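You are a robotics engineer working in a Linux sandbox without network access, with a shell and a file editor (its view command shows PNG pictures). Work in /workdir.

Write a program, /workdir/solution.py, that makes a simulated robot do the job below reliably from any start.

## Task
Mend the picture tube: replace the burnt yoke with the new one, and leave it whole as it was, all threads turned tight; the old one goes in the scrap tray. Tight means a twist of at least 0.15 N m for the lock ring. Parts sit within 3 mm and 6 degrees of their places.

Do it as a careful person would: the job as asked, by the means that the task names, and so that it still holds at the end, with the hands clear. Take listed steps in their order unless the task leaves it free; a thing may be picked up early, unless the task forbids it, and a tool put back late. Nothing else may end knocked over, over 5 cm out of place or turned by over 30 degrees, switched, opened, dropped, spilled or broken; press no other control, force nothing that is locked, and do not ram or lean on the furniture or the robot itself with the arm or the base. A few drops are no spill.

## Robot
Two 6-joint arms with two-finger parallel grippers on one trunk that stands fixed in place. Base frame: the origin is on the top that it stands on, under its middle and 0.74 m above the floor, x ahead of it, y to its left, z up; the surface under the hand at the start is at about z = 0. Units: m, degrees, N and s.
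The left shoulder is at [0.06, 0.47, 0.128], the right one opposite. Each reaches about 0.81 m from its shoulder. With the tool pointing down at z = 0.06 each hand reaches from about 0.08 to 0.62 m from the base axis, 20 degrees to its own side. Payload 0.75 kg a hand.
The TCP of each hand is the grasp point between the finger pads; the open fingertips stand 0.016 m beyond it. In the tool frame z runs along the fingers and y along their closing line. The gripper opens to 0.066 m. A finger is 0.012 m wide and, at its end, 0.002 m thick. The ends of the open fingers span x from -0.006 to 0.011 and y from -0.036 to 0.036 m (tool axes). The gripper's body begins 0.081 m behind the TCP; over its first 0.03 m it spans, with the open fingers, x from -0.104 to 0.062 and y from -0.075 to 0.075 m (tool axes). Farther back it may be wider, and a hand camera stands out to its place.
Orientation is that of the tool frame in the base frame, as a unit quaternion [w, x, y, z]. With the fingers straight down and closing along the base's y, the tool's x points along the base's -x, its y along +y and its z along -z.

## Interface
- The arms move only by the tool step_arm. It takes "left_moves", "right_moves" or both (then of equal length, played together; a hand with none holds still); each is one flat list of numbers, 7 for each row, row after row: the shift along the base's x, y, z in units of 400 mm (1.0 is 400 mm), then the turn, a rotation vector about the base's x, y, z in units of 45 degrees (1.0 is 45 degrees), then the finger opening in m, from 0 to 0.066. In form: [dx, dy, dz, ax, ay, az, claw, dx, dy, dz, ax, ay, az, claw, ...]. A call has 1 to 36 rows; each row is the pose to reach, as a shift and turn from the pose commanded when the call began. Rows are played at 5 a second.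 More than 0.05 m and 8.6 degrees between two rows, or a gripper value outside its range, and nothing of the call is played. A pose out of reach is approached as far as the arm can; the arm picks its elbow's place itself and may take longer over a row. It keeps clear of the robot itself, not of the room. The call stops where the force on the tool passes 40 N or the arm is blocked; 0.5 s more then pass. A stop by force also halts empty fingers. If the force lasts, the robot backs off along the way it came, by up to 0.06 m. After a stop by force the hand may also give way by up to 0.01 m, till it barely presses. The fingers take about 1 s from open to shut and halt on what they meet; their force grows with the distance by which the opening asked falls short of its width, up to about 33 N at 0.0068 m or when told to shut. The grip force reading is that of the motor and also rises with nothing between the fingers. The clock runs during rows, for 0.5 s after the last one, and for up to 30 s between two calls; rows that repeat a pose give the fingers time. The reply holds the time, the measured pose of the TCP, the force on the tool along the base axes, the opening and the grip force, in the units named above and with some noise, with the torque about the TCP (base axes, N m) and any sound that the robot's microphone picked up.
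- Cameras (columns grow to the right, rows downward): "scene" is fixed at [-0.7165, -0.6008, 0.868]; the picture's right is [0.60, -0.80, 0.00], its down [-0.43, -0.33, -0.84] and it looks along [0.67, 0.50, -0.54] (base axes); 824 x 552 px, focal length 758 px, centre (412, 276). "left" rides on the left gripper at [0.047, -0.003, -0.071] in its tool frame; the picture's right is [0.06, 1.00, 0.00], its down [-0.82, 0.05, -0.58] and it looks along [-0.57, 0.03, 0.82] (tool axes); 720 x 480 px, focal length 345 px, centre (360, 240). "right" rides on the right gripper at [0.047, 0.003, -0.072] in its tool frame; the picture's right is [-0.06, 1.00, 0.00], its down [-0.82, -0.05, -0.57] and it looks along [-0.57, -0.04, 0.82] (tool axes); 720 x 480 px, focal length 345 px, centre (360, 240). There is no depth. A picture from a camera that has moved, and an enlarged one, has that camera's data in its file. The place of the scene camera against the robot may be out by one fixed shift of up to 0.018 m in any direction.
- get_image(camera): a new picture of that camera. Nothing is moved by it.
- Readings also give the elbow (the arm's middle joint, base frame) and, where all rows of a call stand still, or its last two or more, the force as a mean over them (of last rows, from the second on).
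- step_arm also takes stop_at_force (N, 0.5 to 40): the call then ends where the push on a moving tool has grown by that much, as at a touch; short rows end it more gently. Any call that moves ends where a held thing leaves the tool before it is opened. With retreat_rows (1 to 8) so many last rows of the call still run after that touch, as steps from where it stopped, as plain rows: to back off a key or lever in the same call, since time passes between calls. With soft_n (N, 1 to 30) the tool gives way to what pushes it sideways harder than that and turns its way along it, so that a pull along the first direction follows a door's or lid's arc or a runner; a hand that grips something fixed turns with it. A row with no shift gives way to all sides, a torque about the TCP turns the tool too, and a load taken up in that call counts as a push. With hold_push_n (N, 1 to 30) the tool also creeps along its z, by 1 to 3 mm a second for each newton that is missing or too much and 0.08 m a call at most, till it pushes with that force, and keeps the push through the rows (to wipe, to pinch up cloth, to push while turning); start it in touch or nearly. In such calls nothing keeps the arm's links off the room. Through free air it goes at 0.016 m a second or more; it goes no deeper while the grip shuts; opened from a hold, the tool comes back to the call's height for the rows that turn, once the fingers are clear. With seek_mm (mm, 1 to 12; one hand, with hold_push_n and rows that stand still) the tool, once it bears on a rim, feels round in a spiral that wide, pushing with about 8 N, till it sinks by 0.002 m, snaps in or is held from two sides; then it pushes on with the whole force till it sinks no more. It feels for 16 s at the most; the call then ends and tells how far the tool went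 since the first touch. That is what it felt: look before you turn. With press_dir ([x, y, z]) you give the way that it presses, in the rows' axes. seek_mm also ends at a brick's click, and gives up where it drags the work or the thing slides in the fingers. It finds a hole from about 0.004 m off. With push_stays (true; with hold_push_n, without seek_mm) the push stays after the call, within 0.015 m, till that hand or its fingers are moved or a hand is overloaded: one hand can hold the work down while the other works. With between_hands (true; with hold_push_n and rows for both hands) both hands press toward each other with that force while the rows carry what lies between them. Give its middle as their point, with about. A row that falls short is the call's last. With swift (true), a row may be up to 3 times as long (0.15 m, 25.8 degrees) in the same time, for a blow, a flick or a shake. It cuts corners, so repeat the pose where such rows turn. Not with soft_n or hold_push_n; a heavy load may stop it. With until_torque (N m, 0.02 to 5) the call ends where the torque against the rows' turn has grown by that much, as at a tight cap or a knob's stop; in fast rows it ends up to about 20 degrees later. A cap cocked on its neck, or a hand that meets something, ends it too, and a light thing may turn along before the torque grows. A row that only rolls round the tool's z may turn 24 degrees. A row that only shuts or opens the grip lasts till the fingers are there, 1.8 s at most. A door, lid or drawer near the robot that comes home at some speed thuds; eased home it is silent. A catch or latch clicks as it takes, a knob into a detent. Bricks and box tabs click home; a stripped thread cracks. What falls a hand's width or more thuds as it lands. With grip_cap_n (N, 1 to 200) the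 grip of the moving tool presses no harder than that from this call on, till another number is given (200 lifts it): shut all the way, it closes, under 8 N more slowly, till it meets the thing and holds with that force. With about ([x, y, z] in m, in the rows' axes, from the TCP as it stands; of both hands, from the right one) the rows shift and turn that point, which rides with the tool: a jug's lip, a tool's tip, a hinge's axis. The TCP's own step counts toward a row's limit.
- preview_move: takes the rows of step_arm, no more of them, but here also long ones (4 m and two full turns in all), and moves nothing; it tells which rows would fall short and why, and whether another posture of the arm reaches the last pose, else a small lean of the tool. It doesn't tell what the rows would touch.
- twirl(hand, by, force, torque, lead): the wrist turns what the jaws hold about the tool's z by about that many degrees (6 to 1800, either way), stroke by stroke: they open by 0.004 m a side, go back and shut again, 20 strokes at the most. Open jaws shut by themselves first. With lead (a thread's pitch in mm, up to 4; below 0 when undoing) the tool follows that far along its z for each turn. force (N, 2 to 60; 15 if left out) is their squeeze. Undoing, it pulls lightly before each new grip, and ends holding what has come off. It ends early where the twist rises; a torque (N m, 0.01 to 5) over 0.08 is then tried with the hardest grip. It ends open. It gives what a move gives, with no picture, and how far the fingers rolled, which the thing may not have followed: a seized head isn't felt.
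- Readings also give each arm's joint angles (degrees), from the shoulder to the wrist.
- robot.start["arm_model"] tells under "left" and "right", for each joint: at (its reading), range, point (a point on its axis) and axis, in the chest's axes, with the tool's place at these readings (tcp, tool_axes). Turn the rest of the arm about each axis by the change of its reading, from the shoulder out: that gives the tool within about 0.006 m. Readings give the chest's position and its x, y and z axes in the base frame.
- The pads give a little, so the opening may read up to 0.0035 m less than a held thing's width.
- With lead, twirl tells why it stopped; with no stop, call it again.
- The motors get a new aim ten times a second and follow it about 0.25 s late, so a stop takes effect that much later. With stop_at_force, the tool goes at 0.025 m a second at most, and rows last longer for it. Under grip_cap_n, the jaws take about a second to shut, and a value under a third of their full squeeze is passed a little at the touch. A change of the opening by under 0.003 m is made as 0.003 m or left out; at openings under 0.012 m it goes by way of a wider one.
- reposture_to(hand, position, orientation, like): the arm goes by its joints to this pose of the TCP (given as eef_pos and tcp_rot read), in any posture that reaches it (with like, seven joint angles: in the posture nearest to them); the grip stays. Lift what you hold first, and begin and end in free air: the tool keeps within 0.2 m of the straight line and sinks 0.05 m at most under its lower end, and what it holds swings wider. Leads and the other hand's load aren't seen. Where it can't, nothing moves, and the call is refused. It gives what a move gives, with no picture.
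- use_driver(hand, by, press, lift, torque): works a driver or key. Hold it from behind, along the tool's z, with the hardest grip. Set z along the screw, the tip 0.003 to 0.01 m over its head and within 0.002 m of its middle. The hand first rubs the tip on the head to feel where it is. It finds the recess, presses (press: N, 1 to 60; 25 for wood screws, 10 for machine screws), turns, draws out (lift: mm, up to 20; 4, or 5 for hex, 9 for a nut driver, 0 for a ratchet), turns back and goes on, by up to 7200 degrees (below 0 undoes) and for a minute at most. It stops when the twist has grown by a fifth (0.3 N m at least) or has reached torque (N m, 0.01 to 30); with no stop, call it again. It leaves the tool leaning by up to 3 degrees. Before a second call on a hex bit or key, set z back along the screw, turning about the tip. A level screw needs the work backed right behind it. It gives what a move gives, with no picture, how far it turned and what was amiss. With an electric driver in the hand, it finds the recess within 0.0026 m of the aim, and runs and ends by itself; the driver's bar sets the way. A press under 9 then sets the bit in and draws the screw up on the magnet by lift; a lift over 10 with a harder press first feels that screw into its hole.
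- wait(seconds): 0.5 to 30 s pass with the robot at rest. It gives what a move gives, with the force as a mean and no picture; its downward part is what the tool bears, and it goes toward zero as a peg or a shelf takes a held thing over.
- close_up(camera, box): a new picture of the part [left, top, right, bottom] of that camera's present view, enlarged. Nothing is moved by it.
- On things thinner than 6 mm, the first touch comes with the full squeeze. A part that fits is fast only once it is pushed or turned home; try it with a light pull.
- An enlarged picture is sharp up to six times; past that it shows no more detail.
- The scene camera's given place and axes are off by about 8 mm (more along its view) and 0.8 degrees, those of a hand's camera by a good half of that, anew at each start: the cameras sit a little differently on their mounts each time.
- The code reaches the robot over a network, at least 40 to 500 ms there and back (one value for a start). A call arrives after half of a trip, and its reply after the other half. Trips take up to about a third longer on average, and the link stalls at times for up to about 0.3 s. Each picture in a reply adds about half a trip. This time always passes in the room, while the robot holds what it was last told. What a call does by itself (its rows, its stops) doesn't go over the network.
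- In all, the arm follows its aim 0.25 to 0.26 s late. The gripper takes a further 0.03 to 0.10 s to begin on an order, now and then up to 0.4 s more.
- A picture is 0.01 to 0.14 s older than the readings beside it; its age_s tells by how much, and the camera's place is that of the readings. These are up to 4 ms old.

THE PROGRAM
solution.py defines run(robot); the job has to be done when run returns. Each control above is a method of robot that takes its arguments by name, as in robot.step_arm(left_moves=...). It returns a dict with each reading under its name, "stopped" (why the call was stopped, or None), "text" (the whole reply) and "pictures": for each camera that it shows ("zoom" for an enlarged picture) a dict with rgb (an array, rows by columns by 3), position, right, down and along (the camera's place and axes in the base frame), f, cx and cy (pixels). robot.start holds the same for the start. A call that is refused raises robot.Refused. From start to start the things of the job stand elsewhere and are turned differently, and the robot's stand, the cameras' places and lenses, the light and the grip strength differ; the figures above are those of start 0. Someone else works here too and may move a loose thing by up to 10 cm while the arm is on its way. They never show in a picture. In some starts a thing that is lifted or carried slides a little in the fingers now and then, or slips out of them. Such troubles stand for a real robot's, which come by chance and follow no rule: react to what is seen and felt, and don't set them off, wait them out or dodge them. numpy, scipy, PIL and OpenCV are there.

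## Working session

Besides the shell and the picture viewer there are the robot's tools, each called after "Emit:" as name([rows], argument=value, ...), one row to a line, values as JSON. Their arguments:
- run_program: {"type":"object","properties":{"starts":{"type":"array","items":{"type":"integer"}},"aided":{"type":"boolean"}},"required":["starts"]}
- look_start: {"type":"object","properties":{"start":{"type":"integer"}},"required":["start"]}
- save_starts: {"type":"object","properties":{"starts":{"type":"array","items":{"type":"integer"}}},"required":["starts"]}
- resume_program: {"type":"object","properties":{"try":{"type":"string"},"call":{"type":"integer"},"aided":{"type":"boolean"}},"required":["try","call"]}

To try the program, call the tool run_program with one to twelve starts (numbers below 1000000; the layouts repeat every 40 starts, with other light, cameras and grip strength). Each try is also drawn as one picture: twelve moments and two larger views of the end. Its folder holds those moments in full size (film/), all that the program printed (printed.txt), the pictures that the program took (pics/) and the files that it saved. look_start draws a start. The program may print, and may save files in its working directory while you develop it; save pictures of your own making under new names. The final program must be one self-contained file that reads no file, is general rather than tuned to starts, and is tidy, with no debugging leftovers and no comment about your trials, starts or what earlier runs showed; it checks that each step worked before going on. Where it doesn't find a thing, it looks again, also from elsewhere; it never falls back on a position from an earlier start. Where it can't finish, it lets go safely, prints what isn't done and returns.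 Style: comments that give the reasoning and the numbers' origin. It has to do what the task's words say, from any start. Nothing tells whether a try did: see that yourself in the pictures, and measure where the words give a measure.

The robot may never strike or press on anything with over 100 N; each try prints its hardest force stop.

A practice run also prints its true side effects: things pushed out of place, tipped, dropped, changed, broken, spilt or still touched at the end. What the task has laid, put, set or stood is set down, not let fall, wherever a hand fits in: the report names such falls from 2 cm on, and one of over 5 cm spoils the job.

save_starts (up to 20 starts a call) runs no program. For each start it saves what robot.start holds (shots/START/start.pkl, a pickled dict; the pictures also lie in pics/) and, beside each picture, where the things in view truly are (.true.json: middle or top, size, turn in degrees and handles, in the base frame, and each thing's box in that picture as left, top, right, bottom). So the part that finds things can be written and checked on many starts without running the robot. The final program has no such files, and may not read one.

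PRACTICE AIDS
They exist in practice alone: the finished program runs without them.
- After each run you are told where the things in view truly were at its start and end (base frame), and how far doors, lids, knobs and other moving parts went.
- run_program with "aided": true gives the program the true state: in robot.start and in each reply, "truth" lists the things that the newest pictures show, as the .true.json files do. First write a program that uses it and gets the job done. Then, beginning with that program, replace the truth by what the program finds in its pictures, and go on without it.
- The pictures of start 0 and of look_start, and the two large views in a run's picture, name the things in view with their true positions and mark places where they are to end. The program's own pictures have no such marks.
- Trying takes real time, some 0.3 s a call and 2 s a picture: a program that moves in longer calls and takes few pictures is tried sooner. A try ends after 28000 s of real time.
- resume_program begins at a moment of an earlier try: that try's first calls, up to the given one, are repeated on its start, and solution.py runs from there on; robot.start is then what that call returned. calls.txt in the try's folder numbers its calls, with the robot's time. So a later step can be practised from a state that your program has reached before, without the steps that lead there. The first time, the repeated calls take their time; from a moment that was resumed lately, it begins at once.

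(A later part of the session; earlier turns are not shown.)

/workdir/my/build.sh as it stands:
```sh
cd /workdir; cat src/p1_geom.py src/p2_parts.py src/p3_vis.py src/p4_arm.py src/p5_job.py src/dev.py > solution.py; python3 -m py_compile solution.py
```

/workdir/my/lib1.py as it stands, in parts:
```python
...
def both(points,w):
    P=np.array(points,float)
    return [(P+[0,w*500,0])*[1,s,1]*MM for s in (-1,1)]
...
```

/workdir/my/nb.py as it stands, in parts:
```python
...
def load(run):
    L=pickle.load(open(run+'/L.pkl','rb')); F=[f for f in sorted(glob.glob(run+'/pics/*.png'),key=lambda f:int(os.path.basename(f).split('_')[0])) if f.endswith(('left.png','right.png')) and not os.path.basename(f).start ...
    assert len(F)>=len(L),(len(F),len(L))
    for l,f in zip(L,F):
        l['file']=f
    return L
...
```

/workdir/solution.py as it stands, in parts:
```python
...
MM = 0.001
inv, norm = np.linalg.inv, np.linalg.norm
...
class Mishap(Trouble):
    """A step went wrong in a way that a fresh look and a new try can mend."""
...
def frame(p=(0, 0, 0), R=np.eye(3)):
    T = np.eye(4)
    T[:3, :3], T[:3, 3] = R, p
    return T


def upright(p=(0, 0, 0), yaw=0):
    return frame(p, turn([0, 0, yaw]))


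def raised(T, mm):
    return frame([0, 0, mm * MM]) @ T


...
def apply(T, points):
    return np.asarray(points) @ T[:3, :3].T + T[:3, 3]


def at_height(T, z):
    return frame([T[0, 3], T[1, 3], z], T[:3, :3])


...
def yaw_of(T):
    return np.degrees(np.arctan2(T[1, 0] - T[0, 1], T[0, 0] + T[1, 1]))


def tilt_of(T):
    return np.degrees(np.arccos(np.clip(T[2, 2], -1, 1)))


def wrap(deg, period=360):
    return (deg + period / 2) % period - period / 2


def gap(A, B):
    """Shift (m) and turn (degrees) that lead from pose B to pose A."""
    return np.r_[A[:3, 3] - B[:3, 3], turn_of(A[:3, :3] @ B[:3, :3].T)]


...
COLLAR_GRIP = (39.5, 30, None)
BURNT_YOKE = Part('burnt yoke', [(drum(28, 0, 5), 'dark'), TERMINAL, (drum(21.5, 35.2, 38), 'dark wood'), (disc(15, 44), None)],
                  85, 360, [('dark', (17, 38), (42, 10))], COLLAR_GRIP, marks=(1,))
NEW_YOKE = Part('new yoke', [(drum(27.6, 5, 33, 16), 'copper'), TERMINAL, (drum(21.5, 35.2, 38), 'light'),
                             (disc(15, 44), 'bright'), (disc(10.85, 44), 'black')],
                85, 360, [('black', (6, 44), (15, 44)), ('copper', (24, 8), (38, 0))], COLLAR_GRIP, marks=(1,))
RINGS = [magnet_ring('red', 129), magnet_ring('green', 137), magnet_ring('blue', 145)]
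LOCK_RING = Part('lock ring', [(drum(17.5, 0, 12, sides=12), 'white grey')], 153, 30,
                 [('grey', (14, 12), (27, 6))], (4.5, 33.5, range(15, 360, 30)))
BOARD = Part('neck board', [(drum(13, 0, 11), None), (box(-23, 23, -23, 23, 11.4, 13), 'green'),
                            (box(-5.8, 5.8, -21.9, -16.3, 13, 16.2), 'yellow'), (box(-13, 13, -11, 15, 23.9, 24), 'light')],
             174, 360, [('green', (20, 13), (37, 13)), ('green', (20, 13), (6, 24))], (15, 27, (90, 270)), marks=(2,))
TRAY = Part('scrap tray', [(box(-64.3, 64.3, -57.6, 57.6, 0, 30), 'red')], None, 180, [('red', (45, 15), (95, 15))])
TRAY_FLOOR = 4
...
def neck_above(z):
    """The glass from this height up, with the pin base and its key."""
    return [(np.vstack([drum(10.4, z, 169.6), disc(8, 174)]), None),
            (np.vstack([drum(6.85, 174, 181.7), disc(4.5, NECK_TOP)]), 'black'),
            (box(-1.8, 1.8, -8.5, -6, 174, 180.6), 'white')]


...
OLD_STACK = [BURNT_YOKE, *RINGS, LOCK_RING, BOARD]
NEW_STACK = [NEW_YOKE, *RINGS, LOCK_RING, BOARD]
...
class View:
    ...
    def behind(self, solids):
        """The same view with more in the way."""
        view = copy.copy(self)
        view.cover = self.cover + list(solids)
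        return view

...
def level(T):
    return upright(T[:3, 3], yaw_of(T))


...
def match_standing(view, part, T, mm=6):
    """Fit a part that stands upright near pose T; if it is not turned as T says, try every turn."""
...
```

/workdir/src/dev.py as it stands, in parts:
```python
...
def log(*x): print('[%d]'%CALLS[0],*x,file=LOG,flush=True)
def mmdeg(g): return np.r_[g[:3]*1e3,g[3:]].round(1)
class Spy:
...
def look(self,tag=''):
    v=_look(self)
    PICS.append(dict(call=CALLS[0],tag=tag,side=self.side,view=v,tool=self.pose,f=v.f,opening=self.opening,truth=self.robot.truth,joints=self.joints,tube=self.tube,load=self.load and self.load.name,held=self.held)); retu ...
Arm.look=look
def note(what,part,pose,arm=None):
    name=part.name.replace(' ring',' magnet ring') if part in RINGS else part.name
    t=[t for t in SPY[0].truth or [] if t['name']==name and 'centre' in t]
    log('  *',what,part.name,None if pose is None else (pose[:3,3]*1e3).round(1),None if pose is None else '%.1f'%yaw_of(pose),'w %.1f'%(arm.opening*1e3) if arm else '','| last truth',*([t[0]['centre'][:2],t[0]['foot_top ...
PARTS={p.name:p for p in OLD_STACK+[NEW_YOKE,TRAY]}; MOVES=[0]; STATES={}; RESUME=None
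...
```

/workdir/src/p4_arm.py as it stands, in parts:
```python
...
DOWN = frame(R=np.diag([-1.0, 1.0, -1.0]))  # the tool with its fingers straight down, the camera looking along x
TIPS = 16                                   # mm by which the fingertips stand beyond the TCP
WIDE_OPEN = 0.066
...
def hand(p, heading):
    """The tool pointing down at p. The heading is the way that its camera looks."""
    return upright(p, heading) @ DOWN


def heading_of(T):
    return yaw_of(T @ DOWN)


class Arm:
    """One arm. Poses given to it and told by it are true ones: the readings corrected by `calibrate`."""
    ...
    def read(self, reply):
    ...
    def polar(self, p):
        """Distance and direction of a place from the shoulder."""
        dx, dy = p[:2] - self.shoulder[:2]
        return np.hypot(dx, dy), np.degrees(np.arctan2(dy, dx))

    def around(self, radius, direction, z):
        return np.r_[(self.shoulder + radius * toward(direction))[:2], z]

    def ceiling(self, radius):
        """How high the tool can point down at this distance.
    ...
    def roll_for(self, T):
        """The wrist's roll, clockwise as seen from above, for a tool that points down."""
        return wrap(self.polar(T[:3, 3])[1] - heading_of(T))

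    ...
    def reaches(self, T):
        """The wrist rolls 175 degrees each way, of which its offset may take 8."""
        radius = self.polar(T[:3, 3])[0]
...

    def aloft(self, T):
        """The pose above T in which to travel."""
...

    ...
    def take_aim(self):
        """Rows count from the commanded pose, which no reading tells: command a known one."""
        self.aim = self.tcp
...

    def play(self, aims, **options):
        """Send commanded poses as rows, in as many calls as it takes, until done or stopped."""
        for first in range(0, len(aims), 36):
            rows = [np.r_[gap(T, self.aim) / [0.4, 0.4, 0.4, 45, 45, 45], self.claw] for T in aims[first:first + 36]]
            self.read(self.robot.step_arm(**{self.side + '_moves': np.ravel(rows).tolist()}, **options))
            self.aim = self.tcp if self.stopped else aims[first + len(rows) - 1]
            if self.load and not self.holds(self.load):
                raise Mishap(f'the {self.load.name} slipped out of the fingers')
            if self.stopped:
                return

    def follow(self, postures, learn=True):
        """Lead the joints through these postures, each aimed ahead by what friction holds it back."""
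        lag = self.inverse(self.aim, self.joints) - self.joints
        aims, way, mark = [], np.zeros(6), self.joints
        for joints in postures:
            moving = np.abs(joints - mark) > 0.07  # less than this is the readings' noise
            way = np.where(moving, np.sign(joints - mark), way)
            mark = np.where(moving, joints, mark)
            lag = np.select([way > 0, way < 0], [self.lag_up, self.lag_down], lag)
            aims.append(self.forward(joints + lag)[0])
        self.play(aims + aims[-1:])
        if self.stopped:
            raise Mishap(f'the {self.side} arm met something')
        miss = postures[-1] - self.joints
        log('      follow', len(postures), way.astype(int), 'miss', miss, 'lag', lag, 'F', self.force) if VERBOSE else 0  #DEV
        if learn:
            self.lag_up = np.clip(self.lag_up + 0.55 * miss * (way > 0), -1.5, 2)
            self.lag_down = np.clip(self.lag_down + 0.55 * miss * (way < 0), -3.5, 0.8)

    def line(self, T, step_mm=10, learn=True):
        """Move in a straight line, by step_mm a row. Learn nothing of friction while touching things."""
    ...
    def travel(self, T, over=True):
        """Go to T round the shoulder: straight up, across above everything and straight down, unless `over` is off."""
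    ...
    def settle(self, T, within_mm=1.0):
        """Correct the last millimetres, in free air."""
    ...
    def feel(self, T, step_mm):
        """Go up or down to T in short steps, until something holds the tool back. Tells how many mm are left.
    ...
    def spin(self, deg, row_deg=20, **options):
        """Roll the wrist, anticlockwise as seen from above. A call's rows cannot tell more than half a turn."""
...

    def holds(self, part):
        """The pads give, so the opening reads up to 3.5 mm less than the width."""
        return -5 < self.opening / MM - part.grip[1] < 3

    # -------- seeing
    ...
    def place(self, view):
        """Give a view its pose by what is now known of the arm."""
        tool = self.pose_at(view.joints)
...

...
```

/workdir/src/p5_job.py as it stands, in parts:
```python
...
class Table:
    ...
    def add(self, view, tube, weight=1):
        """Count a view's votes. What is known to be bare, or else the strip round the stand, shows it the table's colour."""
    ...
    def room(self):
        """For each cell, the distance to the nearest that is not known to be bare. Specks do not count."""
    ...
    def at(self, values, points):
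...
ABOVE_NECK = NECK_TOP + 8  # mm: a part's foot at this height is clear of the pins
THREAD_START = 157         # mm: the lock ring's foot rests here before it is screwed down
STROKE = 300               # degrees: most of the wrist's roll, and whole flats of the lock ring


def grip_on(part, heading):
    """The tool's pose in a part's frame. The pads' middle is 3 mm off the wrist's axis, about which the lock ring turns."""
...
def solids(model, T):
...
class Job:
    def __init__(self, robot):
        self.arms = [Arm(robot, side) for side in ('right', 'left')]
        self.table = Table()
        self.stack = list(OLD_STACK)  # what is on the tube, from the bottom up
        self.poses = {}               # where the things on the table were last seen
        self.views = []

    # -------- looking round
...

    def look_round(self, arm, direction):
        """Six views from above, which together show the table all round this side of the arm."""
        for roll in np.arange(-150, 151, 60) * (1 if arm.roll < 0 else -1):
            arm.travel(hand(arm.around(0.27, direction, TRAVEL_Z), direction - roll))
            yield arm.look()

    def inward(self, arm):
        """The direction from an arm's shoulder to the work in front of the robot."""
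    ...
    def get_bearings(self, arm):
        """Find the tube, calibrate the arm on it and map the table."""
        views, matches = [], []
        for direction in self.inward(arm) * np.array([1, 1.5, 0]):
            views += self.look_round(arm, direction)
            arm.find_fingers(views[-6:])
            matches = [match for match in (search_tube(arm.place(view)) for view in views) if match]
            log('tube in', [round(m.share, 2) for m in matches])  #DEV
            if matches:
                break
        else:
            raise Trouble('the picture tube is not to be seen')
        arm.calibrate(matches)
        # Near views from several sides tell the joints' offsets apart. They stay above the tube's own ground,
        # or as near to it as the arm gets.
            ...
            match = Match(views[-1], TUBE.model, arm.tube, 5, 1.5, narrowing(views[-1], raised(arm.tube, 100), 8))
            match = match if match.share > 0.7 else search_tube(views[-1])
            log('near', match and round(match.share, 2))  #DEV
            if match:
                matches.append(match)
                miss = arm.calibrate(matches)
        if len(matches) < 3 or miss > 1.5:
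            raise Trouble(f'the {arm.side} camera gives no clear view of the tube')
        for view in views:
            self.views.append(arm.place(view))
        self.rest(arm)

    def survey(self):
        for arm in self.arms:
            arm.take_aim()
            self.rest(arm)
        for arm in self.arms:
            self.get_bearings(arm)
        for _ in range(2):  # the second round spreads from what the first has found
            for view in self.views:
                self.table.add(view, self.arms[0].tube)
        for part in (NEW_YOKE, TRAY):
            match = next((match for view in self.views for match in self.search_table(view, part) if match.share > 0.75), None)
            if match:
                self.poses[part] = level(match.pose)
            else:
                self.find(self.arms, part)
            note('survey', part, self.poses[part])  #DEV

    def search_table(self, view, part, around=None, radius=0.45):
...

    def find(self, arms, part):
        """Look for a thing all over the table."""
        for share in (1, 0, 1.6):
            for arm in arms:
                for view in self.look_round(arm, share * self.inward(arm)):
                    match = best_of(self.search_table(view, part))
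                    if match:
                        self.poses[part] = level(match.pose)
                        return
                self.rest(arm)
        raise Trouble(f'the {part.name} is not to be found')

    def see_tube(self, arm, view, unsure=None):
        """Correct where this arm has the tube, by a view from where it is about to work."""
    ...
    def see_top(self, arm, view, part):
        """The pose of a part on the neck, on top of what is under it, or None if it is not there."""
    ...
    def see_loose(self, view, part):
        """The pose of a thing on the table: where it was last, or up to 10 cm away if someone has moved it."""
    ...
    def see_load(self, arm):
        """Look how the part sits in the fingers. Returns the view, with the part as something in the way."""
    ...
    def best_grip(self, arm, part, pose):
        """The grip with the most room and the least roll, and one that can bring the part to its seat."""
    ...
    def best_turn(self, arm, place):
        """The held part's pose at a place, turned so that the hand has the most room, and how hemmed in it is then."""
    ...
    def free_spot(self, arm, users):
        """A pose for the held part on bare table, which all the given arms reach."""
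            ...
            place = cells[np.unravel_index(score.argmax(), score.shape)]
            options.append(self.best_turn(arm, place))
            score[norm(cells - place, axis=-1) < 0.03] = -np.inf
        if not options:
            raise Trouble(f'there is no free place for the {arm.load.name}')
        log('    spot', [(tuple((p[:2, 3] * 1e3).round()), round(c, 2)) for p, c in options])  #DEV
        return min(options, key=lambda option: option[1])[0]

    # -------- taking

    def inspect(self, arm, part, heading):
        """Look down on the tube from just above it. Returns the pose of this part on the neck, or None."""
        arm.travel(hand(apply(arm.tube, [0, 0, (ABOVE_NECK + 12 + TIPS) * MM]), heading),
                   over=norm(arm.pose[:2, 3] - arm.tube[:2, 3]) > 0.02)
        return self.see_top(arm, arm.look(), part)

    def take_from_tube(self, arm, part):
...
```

```bash
cd /workdir; cp -r src my/src_020; python3 - <<'E'
p=open('src/p4_arm.py').read()
a=p.index("    def play(self, aims"); b=p.index("    def follow(")
p=p[:a]+'''    def play(self, aims, **options):
        """Send commanded poses as rows, in as many calls as it takes, until done or stopped."""
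        for first in range(0, len(aims), 36):
            rows = [np.r_[gap(T, self.aim) / [0.4, 0.4, 0.4, 45, 45, 45], self.claw] for T in aims[first:first + 36]]
            try:
                self.read(self.robot.step_arm(**{self.side + '_moves': np.ravel(rows).tolist()}, **options))
            except self.robot.Refused as refusal:
                raise Mishap(f'a move was refused ({refusal})')
            self.aim = self.tcp if self.stopped else aims[first + len(rows) - 1]
            if self.load and self.is_empty():
                raise Mishap(f'the {self.load.name} slipped out of the fingers')
            if self.stopped:
                return

'''+p[b:]
p=p.replace("raise Mishap(f'the {self.side} arm met something')","raise Mishap(f'the {self.side} arm was stopped ({self.stopped})')")
p=p.replace('''    def holds(self, part):
        """The pads give, so the opening reads up to 3.5 mm less than the width."""
        return -5 < self.opening / MM - part.grip[1] < 3
''','''    def is_empty(self):
        """No part is thinner than 8 mm, and the pads give by 3.5 mm at most."""
        return self.opening < 4 * MM

    def pause(self):
        self.read(self.robot.wait(seconds=1))

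    def heard_a_click(self):
        return any(sound in self.text for sound in ('snap', 'click'))
''')
open('src/p4_arm.py','w').write(p)

p=open('src/p5_job.py').read()
p=p.replace('''        self.stack = list(OLD_STACK)  # what is on the tube, from the bottom up
        self.poses = {}               # where the things on the table were last seen
        self.views = []
''','''        self.worker = self.arm = self.arms[0]  # the arm that works on the tube, and the one that is out now
        self.stack = list(OLD_STACK)           # what is on the tube, from the bottom up
        self.unsure = set()                    # those of them that have not been seen to sit right
        self.poses = {}                        # where the things on the table were last seen
        self.part = None                       # the part being handled
        self.lost = self.scrapped = False
''')
p=p.replace('''        for view in views:
            self.views.append(arm.place(view))
        self.rest(arm)
''','''        self.rest(arm)
        return [arm.place(view) for view in views]
''').replace('''        for arm in self.arms:
            self.get_bearings(arm)
''','''        views = [view for arm in self.arms for view in self.get_bearings(arm)]
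''').replace("for view in self.views","for view in views").replace('''                self.find(self.arms, part)
            note('survey', part, self.poses[part])  #DEV
''','''                self.find(part, self.arms)
            note('survey', part, self.poses[part])  #DEV
        self.worker = min(self.arms, key=lambda arm: (not self.reaches_neck(arm), arm.polar(self.poses[NEW_YOKE][:3, 3])[0]))
''').replace("def find(self, arms, part):","def find(self, part, arms):").replace('''            for arm in arms:
                for view in self.look_round(arm, share * self.inward(arm)):''','''            for arm in arms:
                for view in self.look_round(self.use(arm), share * self.inward(arm)):''').replace('''                        return
                self.rest(arm)
''','''                        return
''').replace('''    def look_round(self, arm, direction):''','''    def use(self, arm):
        """Only one arm is out at a time, so that they never meet."""
        if arm is not self.arm:
            self.rest(self.arm)
            self.arm = arm
        return arm

    def look_round(self, arm, direction):''').replace('''        views, matches = [], []
''','''        views, matches = [], []
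        self.use(arm)
''')
a=p.index("    # -------- taking")
p=p[:a]+'''    def reaches_neck(self, arm):
        """Can this arm lift a yoke clear of the neck?"""
        return arm.ceiling(arm.polar(arm.tube[:3, 3])[0] + 0.02) > (ABOVE_NECK + 4 + COLLAR_GRIP[0] + TIPS) * MM

    def reaches_place(self, arm, pose):
        return 0.1 < arm.polar(pose[:3, 3])[0] < 0.555

    # -------- taking

    def height_of_load(self, arm):
        """Of the held part's foot above the tube's, in mm."""
        return ((arm.pose @ arm.held)[2, 3] - arm.tube[2, 3]) / MM

    def inspect(self, arm, part, heading):
        """Look down on the tube from just above it. Returns the pose of this part on the neck, or None."""
        for turned in (0, 60):
            roll = wrap(arm.polar(arm.tube[:3, 3])[1] - heading)
            T = hand(apply(arm.tube, [0, 0, (ABOVE_NECK + 12 + TIPS) * MM]), heading + turned * np.sign(roll))
            if arm.reaches(T):
                arm.travel(T, over=norm(arm.pose[:2, 3] - T[:2, 3]) > 0.02)
                pose = self.see_top(arm, arm.look(), part)
                if pose is not None:
                    return pose
        return None

    def close_on(self, arm, part, pose):
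        arm.grip(0)
        # The pads give, so the opening reads up to 3.5 mm less than the width.
        if not -5 < arm.opening / MM - part.grip[1] < 3:
            raise Mishap(f'the fingers missed the {part.name}')
        arm.load, arm.held = part, inv(arm.pose) @ pose
        arm.held[1, 3] = 0  # the fingers centre it between them
        note('gripped', part, pose, arm)  #DEV

    def take_from_tube(self, arm, part):
        pose = raised(arm.tube, part.seat)
        pose = self.inspect(arm, part, heading_of(pose @ self.best_grip(arm, part, pose)))
        if pose is None:
            raise Mishap(f'the {part.name} is not to be seen on the neck')
        self.unsure.add(part)
        if part is LOCK_RING:
            self.unscrew(arm, pose)
        else:
            T = pose @ self.best_grip(arm, part, pose)
            arm.travel(at_height(T, arm.pose[2, 3]), over=False)
            arm.line(T)
            arm.settle(T)
            self.close_on(arm, part, pose)
        if part is BOARD and not self.follows(arm, range(4, 20, 3), 2.5):
            raise Mishap('the neck board does not come off')
        if arm.feel(raised(arm.pose, ABOVE_NECK + 4 - self.height_of_load(arm)), 12) > 4:
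            raise Mishap(f'the {part.name} sticks on the neck')
        self.stack.remove(part)

    def take_from_table(self, arm, part):
        def stays(within_mm):
            before = self.poses[part]
            if self.see_loose(arm.look(), part) is None:
                raise Mishap(f'the {part.name} is not where it was')
            moved = gap(self.poses[part], before)
            return norm(moved[:3]) < within_mm * MM and abs(moved[5]) < 15

        for _ in range(4):
            grip = self.best_grip(arm, part, self.poses[part])
            arm.travel(raised(self.poses[part] @ grip, 55))
            # Look from above, and again with the fingers round the part: it may be moved at any time.
            if stays(15):
                arm.settle(raised(self.poses[part] @ grip, 50), 3)
                arm.line(self.poses[part] @ grip)
                if stays(4):
                    arm.settle(self.poses[part] @ grip)
                    self.close_on(arm, part, self.poses[part])
                    del self.poses[part]
                    return arm.line(raised(arm.pose, 55))
        raise Mishap(f'the {part.name} does not stay put')

    def follows(self, arm, pulls_mm, by_mm):
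        """Aim above the held part, higher each time (some 4 N a millimetre), until it comes along by so much."""
        start = arm.pose
        for mm in pulls_mm:
            arm.line(raised(start, mm), 3, learn=False)
            log('    pull', mm, mmdeg(gap(arm.pose, start)), 'F', arm.force, 'w %.1f' % (arm.opening * 1e3))  #DEV
            if arm.pose[2, 3] - start[2, 3] > by_mm * MM:
                return True
        return False

    # -------- the lock ring

    def grip_lock_ring(self, arm, pose, roll):
        """Take the lock ring, which has this pose on the neck, by the flats for which the wrist's roll is nearest to this."""
        # One height of grip serves over the 4 mm that the ring travels.
        middle = upright(apply(arm.tube, [0, 0, (LOCK_RING.seat + THREAD_START) / 2 * MM]), yaw_of(pose))
        T = min((middle @ grip_on(LOCK_RING, heading) for heading in LOCK_RING.grip[2]),
                key=lambda T: abs(arm.roll_for(T) - roll))
        arm.grip(0.05)
        arm.spin(arm.roll - arm.roll_for(T))
        arm.line(T)
        arm.settle(T)
        self.close_on(arm, LOCK_RING, pose)

    def unscrew(self, arm, pose):
        """Turn the lock ring back stroke by stroke, until it follows a light pull. Its thread has three turns."""
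        for _ in range(8):
            self.grip_lock_ring(arm, pose, STROKE / 2)
            arm.line(raised(arm.pose, 1.5), learn=False)  # lean upward, so that the arm goes with the thread
            arm.spin(STROKE)
            log('    stroke', mmdeg(gap(arm.pose @ arm.held, arm.tube)), 'F', arm.force, 'M', arm.torque)  #DEV
            if self.follows(arm, [3], 1.5):
                return
            pose = level(arm.pose @ arm.held)
        raise Mishap('the lock ring does not come off')

    def tighten(self, arm, pose):
        """Screw the lock ring down stroke by stroke until its twist rises, then pull it tight slowly."""
        for _ in range(9):
            self.grip_lock_ring(arm, pose, -STROKE / 2)
            arm.line(raised(arm.pose, -2.5), learn=False)  # press, so that the thread takes
            arm.spin(-STROKE, 12, until_torque=0.12)
            log('    stroke', mmdeg(gap(arm.pose @ arm.held, arm.tube)), 'F', arm.force, 'M', arm.torque)  #DEV
            if arm.stopped:
                self.grip_lock_ring(arm, level(arm.pose @ arm.held), 0)
                twists = [0]
                while len(twists) < 25 and np.mean(twists[-2:]) < TIGHT:
                    arm.spin(-2)
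                    twists.append(arm.torque[2])
                log('    twists', np.array(twists))  #DEV
                note('tight', LOCK_RING, arm.pose @ arm.held, arm)  #DEV
                # A weak grip slips before TIGHT; it will do if the twist has stayed well over what is asked.
                if np.mean(twists[-2:]) >= TIGHT or np.median(twists[-7:]) > 0.22:
                    return arm.grip(WIDE_OPEN)
            pose = level(arm.pose @ arm.held)
        raise Mishap('the lock ring does not come tight')

    # -------- putting

    def beside(self, arm, T, mm):
        """T moved sideways, to the shoulder's side, so that the held part does not hide its own goal."""
        return min((T @ frame([0, side * mm * MM, 0]) for side in (-1, 1)), key=lambda T: arm.polar(T[:3, 3])[0])

    def look_down(self, arm, pose, mm):
        """A view of the held part and of the table round this pose for it, from high up."""
        T = self.beside(arm, pose @ inv(arm.held), mm)
        heading = arm.polar(T[:3, 3])[1] - np.clip(arm.roll_for(T), -160, 160)
        arm.travel(arm.aloft(hand(T[:3, 3], heading)))
        return self.see_load(arm)

    def set_down(self, arm, pose):
        """Lower the held part to this pose until it stands, let go, and see that it is there."""
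        part, T = arm.load, pose @ inv(arm.held)
        arm.travel(raised(T, 55))
        if arm.feel(raised(T, 5), 13) > 4 or arm.feel(raised(T, -8), 2.5) > 14:
            raise Mishap(f'something is in the way of the {part.name}')
        self.poses[part] = level(arm.pose @ arm.held)
        arm.grip(WIDE_OPEN)
        arm.line(raised(arm.pose, 30))
        there = self.see_loose(arm.look(), part)
        note('set down', part, self.poses[part], arm)  #DEV
        if there is None:
            raise Mishap(f'the {part.name} does not stand where it was put')

    def park(self, arm, users):
        for _ in range(4):
            pose = self.free_spot(arm, users)
            self.table.add(self.look_down(arm, pose, 100), arm.tube, weight=10)  # a fresh view outweighs the older ones
            if self.table.at(self.table.room(), pose[:3, 3]) > (arm.load.radius + 5) * MM:
                return self.set_down(arm, pose)
        raise Mishap(f'the places for the {arm.load.name} are taken')

    def scrap(self, arm):
        def goal():
            return self.best_turn(arm, self.poses[TRAY][:3, 3] * [1, 1, 0] + [0, 0, TRAY_FLOOR * MM])[0]

        if self.see_loose(self.look_down(arm, goal(), 130), TRAY) is None:
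            self.find(TRAY, [arm])
        self.set_down(arm, goal())
        self.scrapped = self.in_tray(BURNT_YOKE)

    def in_tray(self, part):
        return part in self.poses and np.all(np.abs(apply(inv(self.poses[TRAY]), self.poses[part][:3, 3])[:2]) < 0.04)

    def put_away(self, arm):
        """Get the held part out of the hand: to the tray, or to where the arm that needs it next can reach it."""
        if arm.load is not BURNT_YOKE:
            self.park(arm, {arm, self.worker})
        elif self.reaches_place(arm, self.poses[TRAY]):
            self.scrap(arm)
        else:
            self.park(arm, self.arms)

    def fit(self, arm):
        """Slide the held part down the neck, make it fast, and see that it sits right."""
        part = arm.load
        turns = sorted(range(0, 360, part.symmetry), key=lambda yaw: abs(wrap(yaw)))
        yaw = next((yaw for yaw in turns if abs(arm.roll_for(arm.tube @ upright(yaw=yaw) @ inv(arm.held))) < 155), 0)

        def tool(z):
            return arm.tube @ upright([0, 0, z * MM], yaw) @ inv(arm.held)

        arm.travel(self.beside(arm, tool(ABOVE_NECK + 4), part.radius + 12) @ frame([-0.01, 0, 0]))
        self.see_tube(arm, self.see_load(arm))
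        if tilt_of(tool(0) @ DOWN) > 8:
            raise Mishap(f'the {part.name} has tilted in the fingers')
        arm.line(tool(ABOVE_NECK), 8)
        arm.settle(tool(ABOVE_NECK - 3), 0.8)
        note('over neck', part, arm.pose @ arm.held, arm)  #DEV
        rest = THREAD_START if part is LOCK_RING else part.seat
        # Short steps until the bore has passed the glass's shoulder at 170 mm, and again near the seat.
        for z, step_mm in ((max(165, rest + 4), 4), (rest + 4, 10), (rest - 3, 3)):
            if self.height_of_load(arm) > z + 2 and arm.feel(tool(z), step_mm) > 2 and self.height_of_load(arm) > rest + 3:
                raise Mishap(f'the {part.name} does not go onto the neck')
        self.stack.append(part)
        self.unsure.add(part)
        if part is BOARD:
            self.push_home(arm)
        arm.grip(WIDE_OPEN)
        note('fitted', part, raised(arm.tube, part.seat), arm)  #DEV
        pose = self.inspect(arm, part, heading_of(arm.pose))
        if part is LOCK_RING and pose is not None:
            self.tighten(arm, pose)
            pose = self.check_rings(arm)
        if not self.sits_right(arm, part, pose):
            raise Mishap(f'the {part.name} does not sit right')
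        self.unsure.remove(part)

    def push_home(self, arm):
        """Aim below the board, lower each time, until it snaps onto its pins."""
        start = arm.pose
        for mm in range(3, 20, 2):
            arm.line(raised(start, -mm), 3, learn=False)
            log('    push', mm, mmdeg(gap(arm.pose, start)), 'F', arm.force, 'w %.1f' % (arm.opening * 1e3))  #DEV
            if arm.heard_a_click():
                return arm.line(arm.pose, learn=False)
        raise Mishap('the neck board does not snap home')

    def sits_right(self, arm, part, pose):
        """Well within the 3 mm and 6 degrees that the task allows. The lock ring's turn is set by its thread."""
        if pose is None:
            return False
        off = gap(pose, raised(arm.tube, part.seat))
        return abs(off[2]) < 2 * MM and (part is LOCK_RING or abs(wrap(off[5], part.symmetry)) < 4)

    def check_rings(self, arm):
        """The lock ring's pose. It can drag the ring under it round as it comes tight, so look at that one too."""
        heading = yaw_of(arm.tube) + 90
        pose = self.inspect(arm, LOCK_RING, min(heading, heading + 180, key=lambda h: abs(arm.roll_for(hand(arm.tube[:3, 3], h)))))
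        ring = RINGS[-1]
        view = arm.look().behind(solids(LOCK_RING.model, raised(arm.tube, LOCK_RING.seat)) + solids(neck_above(165), arm.tube))
        match = match_standing(view, ring, raised(arm.tube, ring.seat), 2)
        log('    under', match and ('%.2f' % match.share, match.hits, mmdeg(gap(match.pose, raised(arm.tube, ring.seat)))))  #DEV
        if match and not self.sits_right(arm, ring, match.pose):
            self.unsure.add(ring)
        return pose

    # -------- the steps

    def parts_done(self):
        """How many parts, from the bottom up, are as they are to stay."""
        right = [have is want and have not in self.unsure for have, want in zip(self.stack, NEW_STACK)]
        return (right + [False]).index(False)

    def undone(self):
        return ([f'the {part.name} is not fitted' for part in NEW_STACK[self.parts_done():]]
                + ['the burnt yoke is not in the scrap tray'] * (not self.scrapped))

    def step(self):
        """Do the next thing that the state of the work asks for. After a mishap the same rules pick up the thread."""
        done = self.parts_done()
        if self.lost:
            self.track_down(self.arm, self.part)
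        elif self.arm.load:
            self.put_away(self.arm)
        elif len(self.stack) > done:
            self.part = self.stack[-1]
            # The burnt yoke goes straight to the tray if one arm reaches both.
            arm = next((arm for arm in self.arms if self.part is BURNT_YOKE and self.reaches_neck(arm)
                        and self.reaches_place(arm, self.poses[TRAY])), self.worker)
            log('=== off', self.part.name, arm.side)  #DEV
            self.take_from_tube(self.use(arm), self.part)
            self.put_away(arm)
        else:
            self.part = NEW_STACK[done] if done < len(NEW_STACK) else BURNT_YOKE
            goal = self.poses[TRAY] if self.part is BURNT_YOKE else self.worker.tube
            arm = min(self.arms, key=lambda arm: (not self.reaches_place(arm, self.poses[self.part]),
                                                  not self.reaches_place(arm, goal), arm is not self.worker))
            log('=== on', self.part.name, arm.side)  #DEV
            self.take_from_table(self.use(arm), self.part)
            if arm is self.worker and self.part is not BURNT_YOKE:
                self.fit(arm)
            else:
                self.put_away(arm)

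    def get_clear(self):
        """After a mishap: leave a part that is on the neck there, keep hold of any other, and bring the hand up."""
        arm = self.arm
        arm.pause()
        if arm.load in self.stack and not arm.is_empty():
            arm.feel(raised(arm.pose, min(-1, arm.load.seat - self.height_of_load(arm))), 6)
        if arm.load in self.stack or arm.load is None or arm.is_empty():
            self.lost = self.part is not None
            arm.grip(WIDE_OPEN)
        elif norm(arm.pose[:2, 3] - arm.tube[:2, 3]) < 0.02 and self.height_of_load(arm) < ABOVE_NECK:
            arm.feel(raised(arm.pose, ABOVE_NECK + 4 - self.height_of_load(arm)), 12)
        arm.line(arm.aloft(arm.pose))
        arm.take_aim()

    def track_down(self, arm, part):
        """Find out where a part has got to: on the neck, near the hand, or elsewhere on the table."""
        log('=== track', part.name)  #DEV
        near = self.poses.get(part, at_height(arm.pose, 0))
        if norm(near[:2, 3] - arm.tube[:2, 3]) < 0.08 or part in self.stack:
            if part not in self.stack:
                self.stack.append(part)
            self.unsure.add(part)
            if self.inspect(arm, part, arm.polar(arm.tube[:3, 3])[1]) is None:
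                self.stack.remove(part)
        if part not in self.stack:
            self.poses[part] = level(near)
            radius, direction = arm.polar(near[:3, 3])
            arm.travel(arm.aloft(hand(arm.around(np.clip(radius - 0.08, 0.15, 0.45), direction, 0), direction)))
            if self.see_loose(arm.look(), part) is None:
                del self.poses[part]
                self.find(part, sorted(self.arms, key=lambda other: other is not arm))
            self.scrapped = self.in_tray(BURNT_YOKE)
        note('tracked', part, self.poses.get(part), arm)  #DEV
        self.lost = False

    def work(self):
        if not restore(self):  #DEV
            self.survey()  #DEV
        #FINAL self.survey()
        mishaps, clear = 0, True
        while self.undone():
            checkpoint(self)  #DEV
            try:
                if not clear:
                    self.get_clear()
                    clear = True
                self.step()
            except Mishap as mishap:
                log('!!!', mishap)  #DEV
                note('mishap', self.part, None, self.arm)  #DEV
                mishaps, clear = mishaps + 1, False
                if mishaps > MOST_MISHAPS:
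                    raise
                print(f'Trying again: {mishap}.')

    def finish(self):
        """Leave nothing in the hand and the hands clear of the work."""
        if self.undone():
            self.get_clear()
            if self.arm.load:
                self.park(self.arm, [self.arm])
        self.rest(self.arm)


def run(robot):
    robot = Spy(robot)  #DEV
    job = JOB[0] = Job(robot)  #DEV
    #FINAL job = Job(robot)
    for stage in (job.work, job.finish):
        try:
            stage()
        except Trouble as trouble:
            log('GIVE UP', traceback.format_exc())  #DEV
            print(f'Giving up: {trouble}.')
    print('Not done: ' + '; '.join(job.undone()) + '.' if job.undone() else 'The picture tube is mended.')
'''
p=p.replace('''STROKE = 300               # degrees: most of the wrist's roll, and whole flats of the lock ring
''','''STROKE = 300               # degrees: most of the wrist's roll, and whole flats of the lock ring
TIGHT = 0.3                # N m as read: twice what is asked, as up to 0.05 of it is the wrist's own friction
MOST_MISHAPS = 12
''')
open('src/p5_job.py','w').write(p)

p=open('src/dev.py').read()
a=p.index("PARTS={")
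p=p[:a]+'''PARTS={p.name:p for p in OLD_STACK+[NEW_YOKE,TRAY]}; PARTS[None]=None; STATES={}; RESUME=None; JOB=[None]
def nm(p): return p and p.name
def checkpoint(job):
    STATES[CALLS[0]]=dict(call=CALLS[0],arms=[{**{k:copy.deepcopy(v) for k,v in a.__dict__.items() if k not in('robot','load')},'load':nm(a.load)} for a in job.arms],worker=job.arms.index(job.worker),arm=job.arms.index(job.arm),
        stack=[p.name for p in job.stack],unsure=[p.name for p in job.unsure],part=nm(job.part),lost=job.lost,scrapped=job.scrapped,poses={p.name:T for p,T in job.poses.items()},bare=job.table.bare.astype(np.int16),covered=job.table.covered.astype(np.int16))
def restore(job):
    R=RESUME
    if not R: return False
    for a,d in zip(job.arms,R['arms']): a.__dict__.update(d); a.load=PARTS[a.load]
    job.worker=job.arms[R['worker']]; job.arm=job.arms[R['arm']]; job.stack=[PARTS[n] for n in R['stack']]; job.unsure={PARTS[n] for n in R['unsure']}; job.poses={PARTS[n]:T for n,T in R['poses'].items()}
    job.part=PARTS[R['part']]; job.lost=R['lost']; job.scrapped=R['scrapped']
    job.table.bare=R['bare']*1.; job.table.covered=R['covered']*1.; CALLS[0]=R['call']; return True
_run=run
def run(robot):
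    if RESUME: Arm.__init__=lambda s,r,side: s.__dict__.update(robot=r,load=None)
    try: _run(robot)
    except Exception: log('CRASH',traceback.format_exc()); print('CRASH',traceback.format_exc().split('\\n')[-2])
    finally:
        job=JOB[0]
        for l in PICS: v=l.pop('view'); l['pose']=v.pose; l['cover']=v.cover
        pickle.dump(PICS,open('L.pkl','wb')); pickle.dump((job.table.bare,job.table.covered),open('T.pkl','wb'))
        pickle.dump(STATES,open('S.pkl','wb'))
'''
p=p.replace("def note(what,part,pose,arm=None):\n","def note(what,part,pose,arm=None):\n    if part is None: return\n")
open('src/dev.py','w').write(p)
E
bash my/build.sh; python3 -m pyflakes solution.py 2>&1 | head; sed -n '/# -------- looking round/,/def reaches_neck/p' src/p5_job.py | grep -v '#DEV' | head -90
```

```text
python3.13: No module named pyflakes
    # -------- looking round

    def rest(self, arm):
        arm.travel(hand(arm.around(0.24, 0, TRAVEL_Z), 0))

    def use(self, arm):
        """Only one arm is out at a time, so that they never meet."""
        if arm is not self.arm:
            self.rest(self.arm)
            self.arm = arm
        return arm

    def look_round(self, arm, direction):
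        """Six views from above, which together show the table all round this side of the arm."""
        for roll in np.arange(-150, 151, 60) * (1 if arm.roll < 0 else -1):
            arm.travel(hand(arm.around(0.27, direction, TRAVEL_Z), direction - roll))
            yield arm.look()

    def inward(self, arm):
        """The direction from an arm's shoulder to the work in front of the robot."""
        return -50 * np.sign(arm.shoulder[1])

    def get_bearings(self, arm):
        """Find the tube, calibrate the arm on it and map the table."""
        views, matches = [], []
        self.use(arm)
        for direction in self.inward(arm) * np.array([1, 1.5, 0]):
            views += self.look_round(arm, direction)
            arm.find_fingers(views[-6:])
            matches = [match for match in (search_tube(arm.place(view)) for view in views) if match]
            if matches:
                break
        else:
            raise Trouble('the picture tube is not to be seen')
        arm.calibrate(matches)
        # Near views from several sides tell the joints' offsets apart. They stay above the tube's own ground,
        # or as near to it as the arm gets.
        radius, direction = arm.polar(arm.tube[:3, 3])
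        for roll, z in ((-80, 0.26), (0, 0.25), (80, 0.26), (0, 0.33)):
            place = arm.tube[:3, 3] - 0.04 * toward(direction - roll)
            while arm.ceiling(arm.polar(place)[0]) < z:
                place -= 0.01 * toward(direction)
            dx, dy, _ = arm.tube[:3, 3] - place
            arm.travel(hand(place + [0, 0, z], np.degrees(np.arctan2(dy, dx))))
            views.append(arm.look())
            match = Match(views[-1], TUBE.model, arm.tube, 5, 1.5, narrowing(views[-1], raised(arm.tube, 100), 8))
            match = match if match.share > 0.7 else search_tube(views[-1])
            if match:
                matches.append(match)
                miss = arm.calibrate(matches)
        if len(matches) < 3 or miss > 1.5:
            raise Trouble(f'the {arm.side} camera gives no clear view of the tube')
        self.rest(arm)
        return [arm.place(view) for view in views]

    def survey(self):
        for arm in self.arms:
            arm.take_aim()
            self.rest(arm)
        views = [view for arm in self.arms for view in self.get_bearings(arm)]
        for _ in range(2):  # the second round spreads from what the first has found
            for view in views:
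                self.table.add(view, self.arms[0].tube)
        for part in (NEW_YOKE, TRAY):
            match = next((match for view in views for match in self.search_table(view, part) if match.share > 0.75), None)
            if match:
                self.poses[part] = level(match.pose)
            else:
                self.find(part, self.arms)
        self.worker = min(self.arms, key=lambda arm: (not self.reaches_neck(arm), arm.polar(self.poses[NEW_YOKE][:3, 3])[0]))

    def search_table(self, view, part, around=None, radius=0.45):
        """Matches of a part on the table. The leaflet's drawings of it have no bare table round them."""
        matches = search(view, part, view.pose[:3, 3] if around is None else around, radius)
        room = self.table.room()
        return [match for match in matches
                if np.mean(self.table.at(room, apply(match.pose, disc(part.radius + 30, 0))) > 0) > 0.15]

    def find(self, part, arms):
        """Look for a thing all over the table."""
        for share in (1, 0, 1.6):
            for arm in arms:
                for view in self.look_round(self.use(arm), share * self.inward(arm)):
                    match = best_of(self.search_table(view, part))
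                    if match:
                        self.poses[part] = level(match.pose)
                        return
        raise Trouble(f'the {part.name} is not to be found')

    def see_tube(self, arm, view, unsure=None):
```

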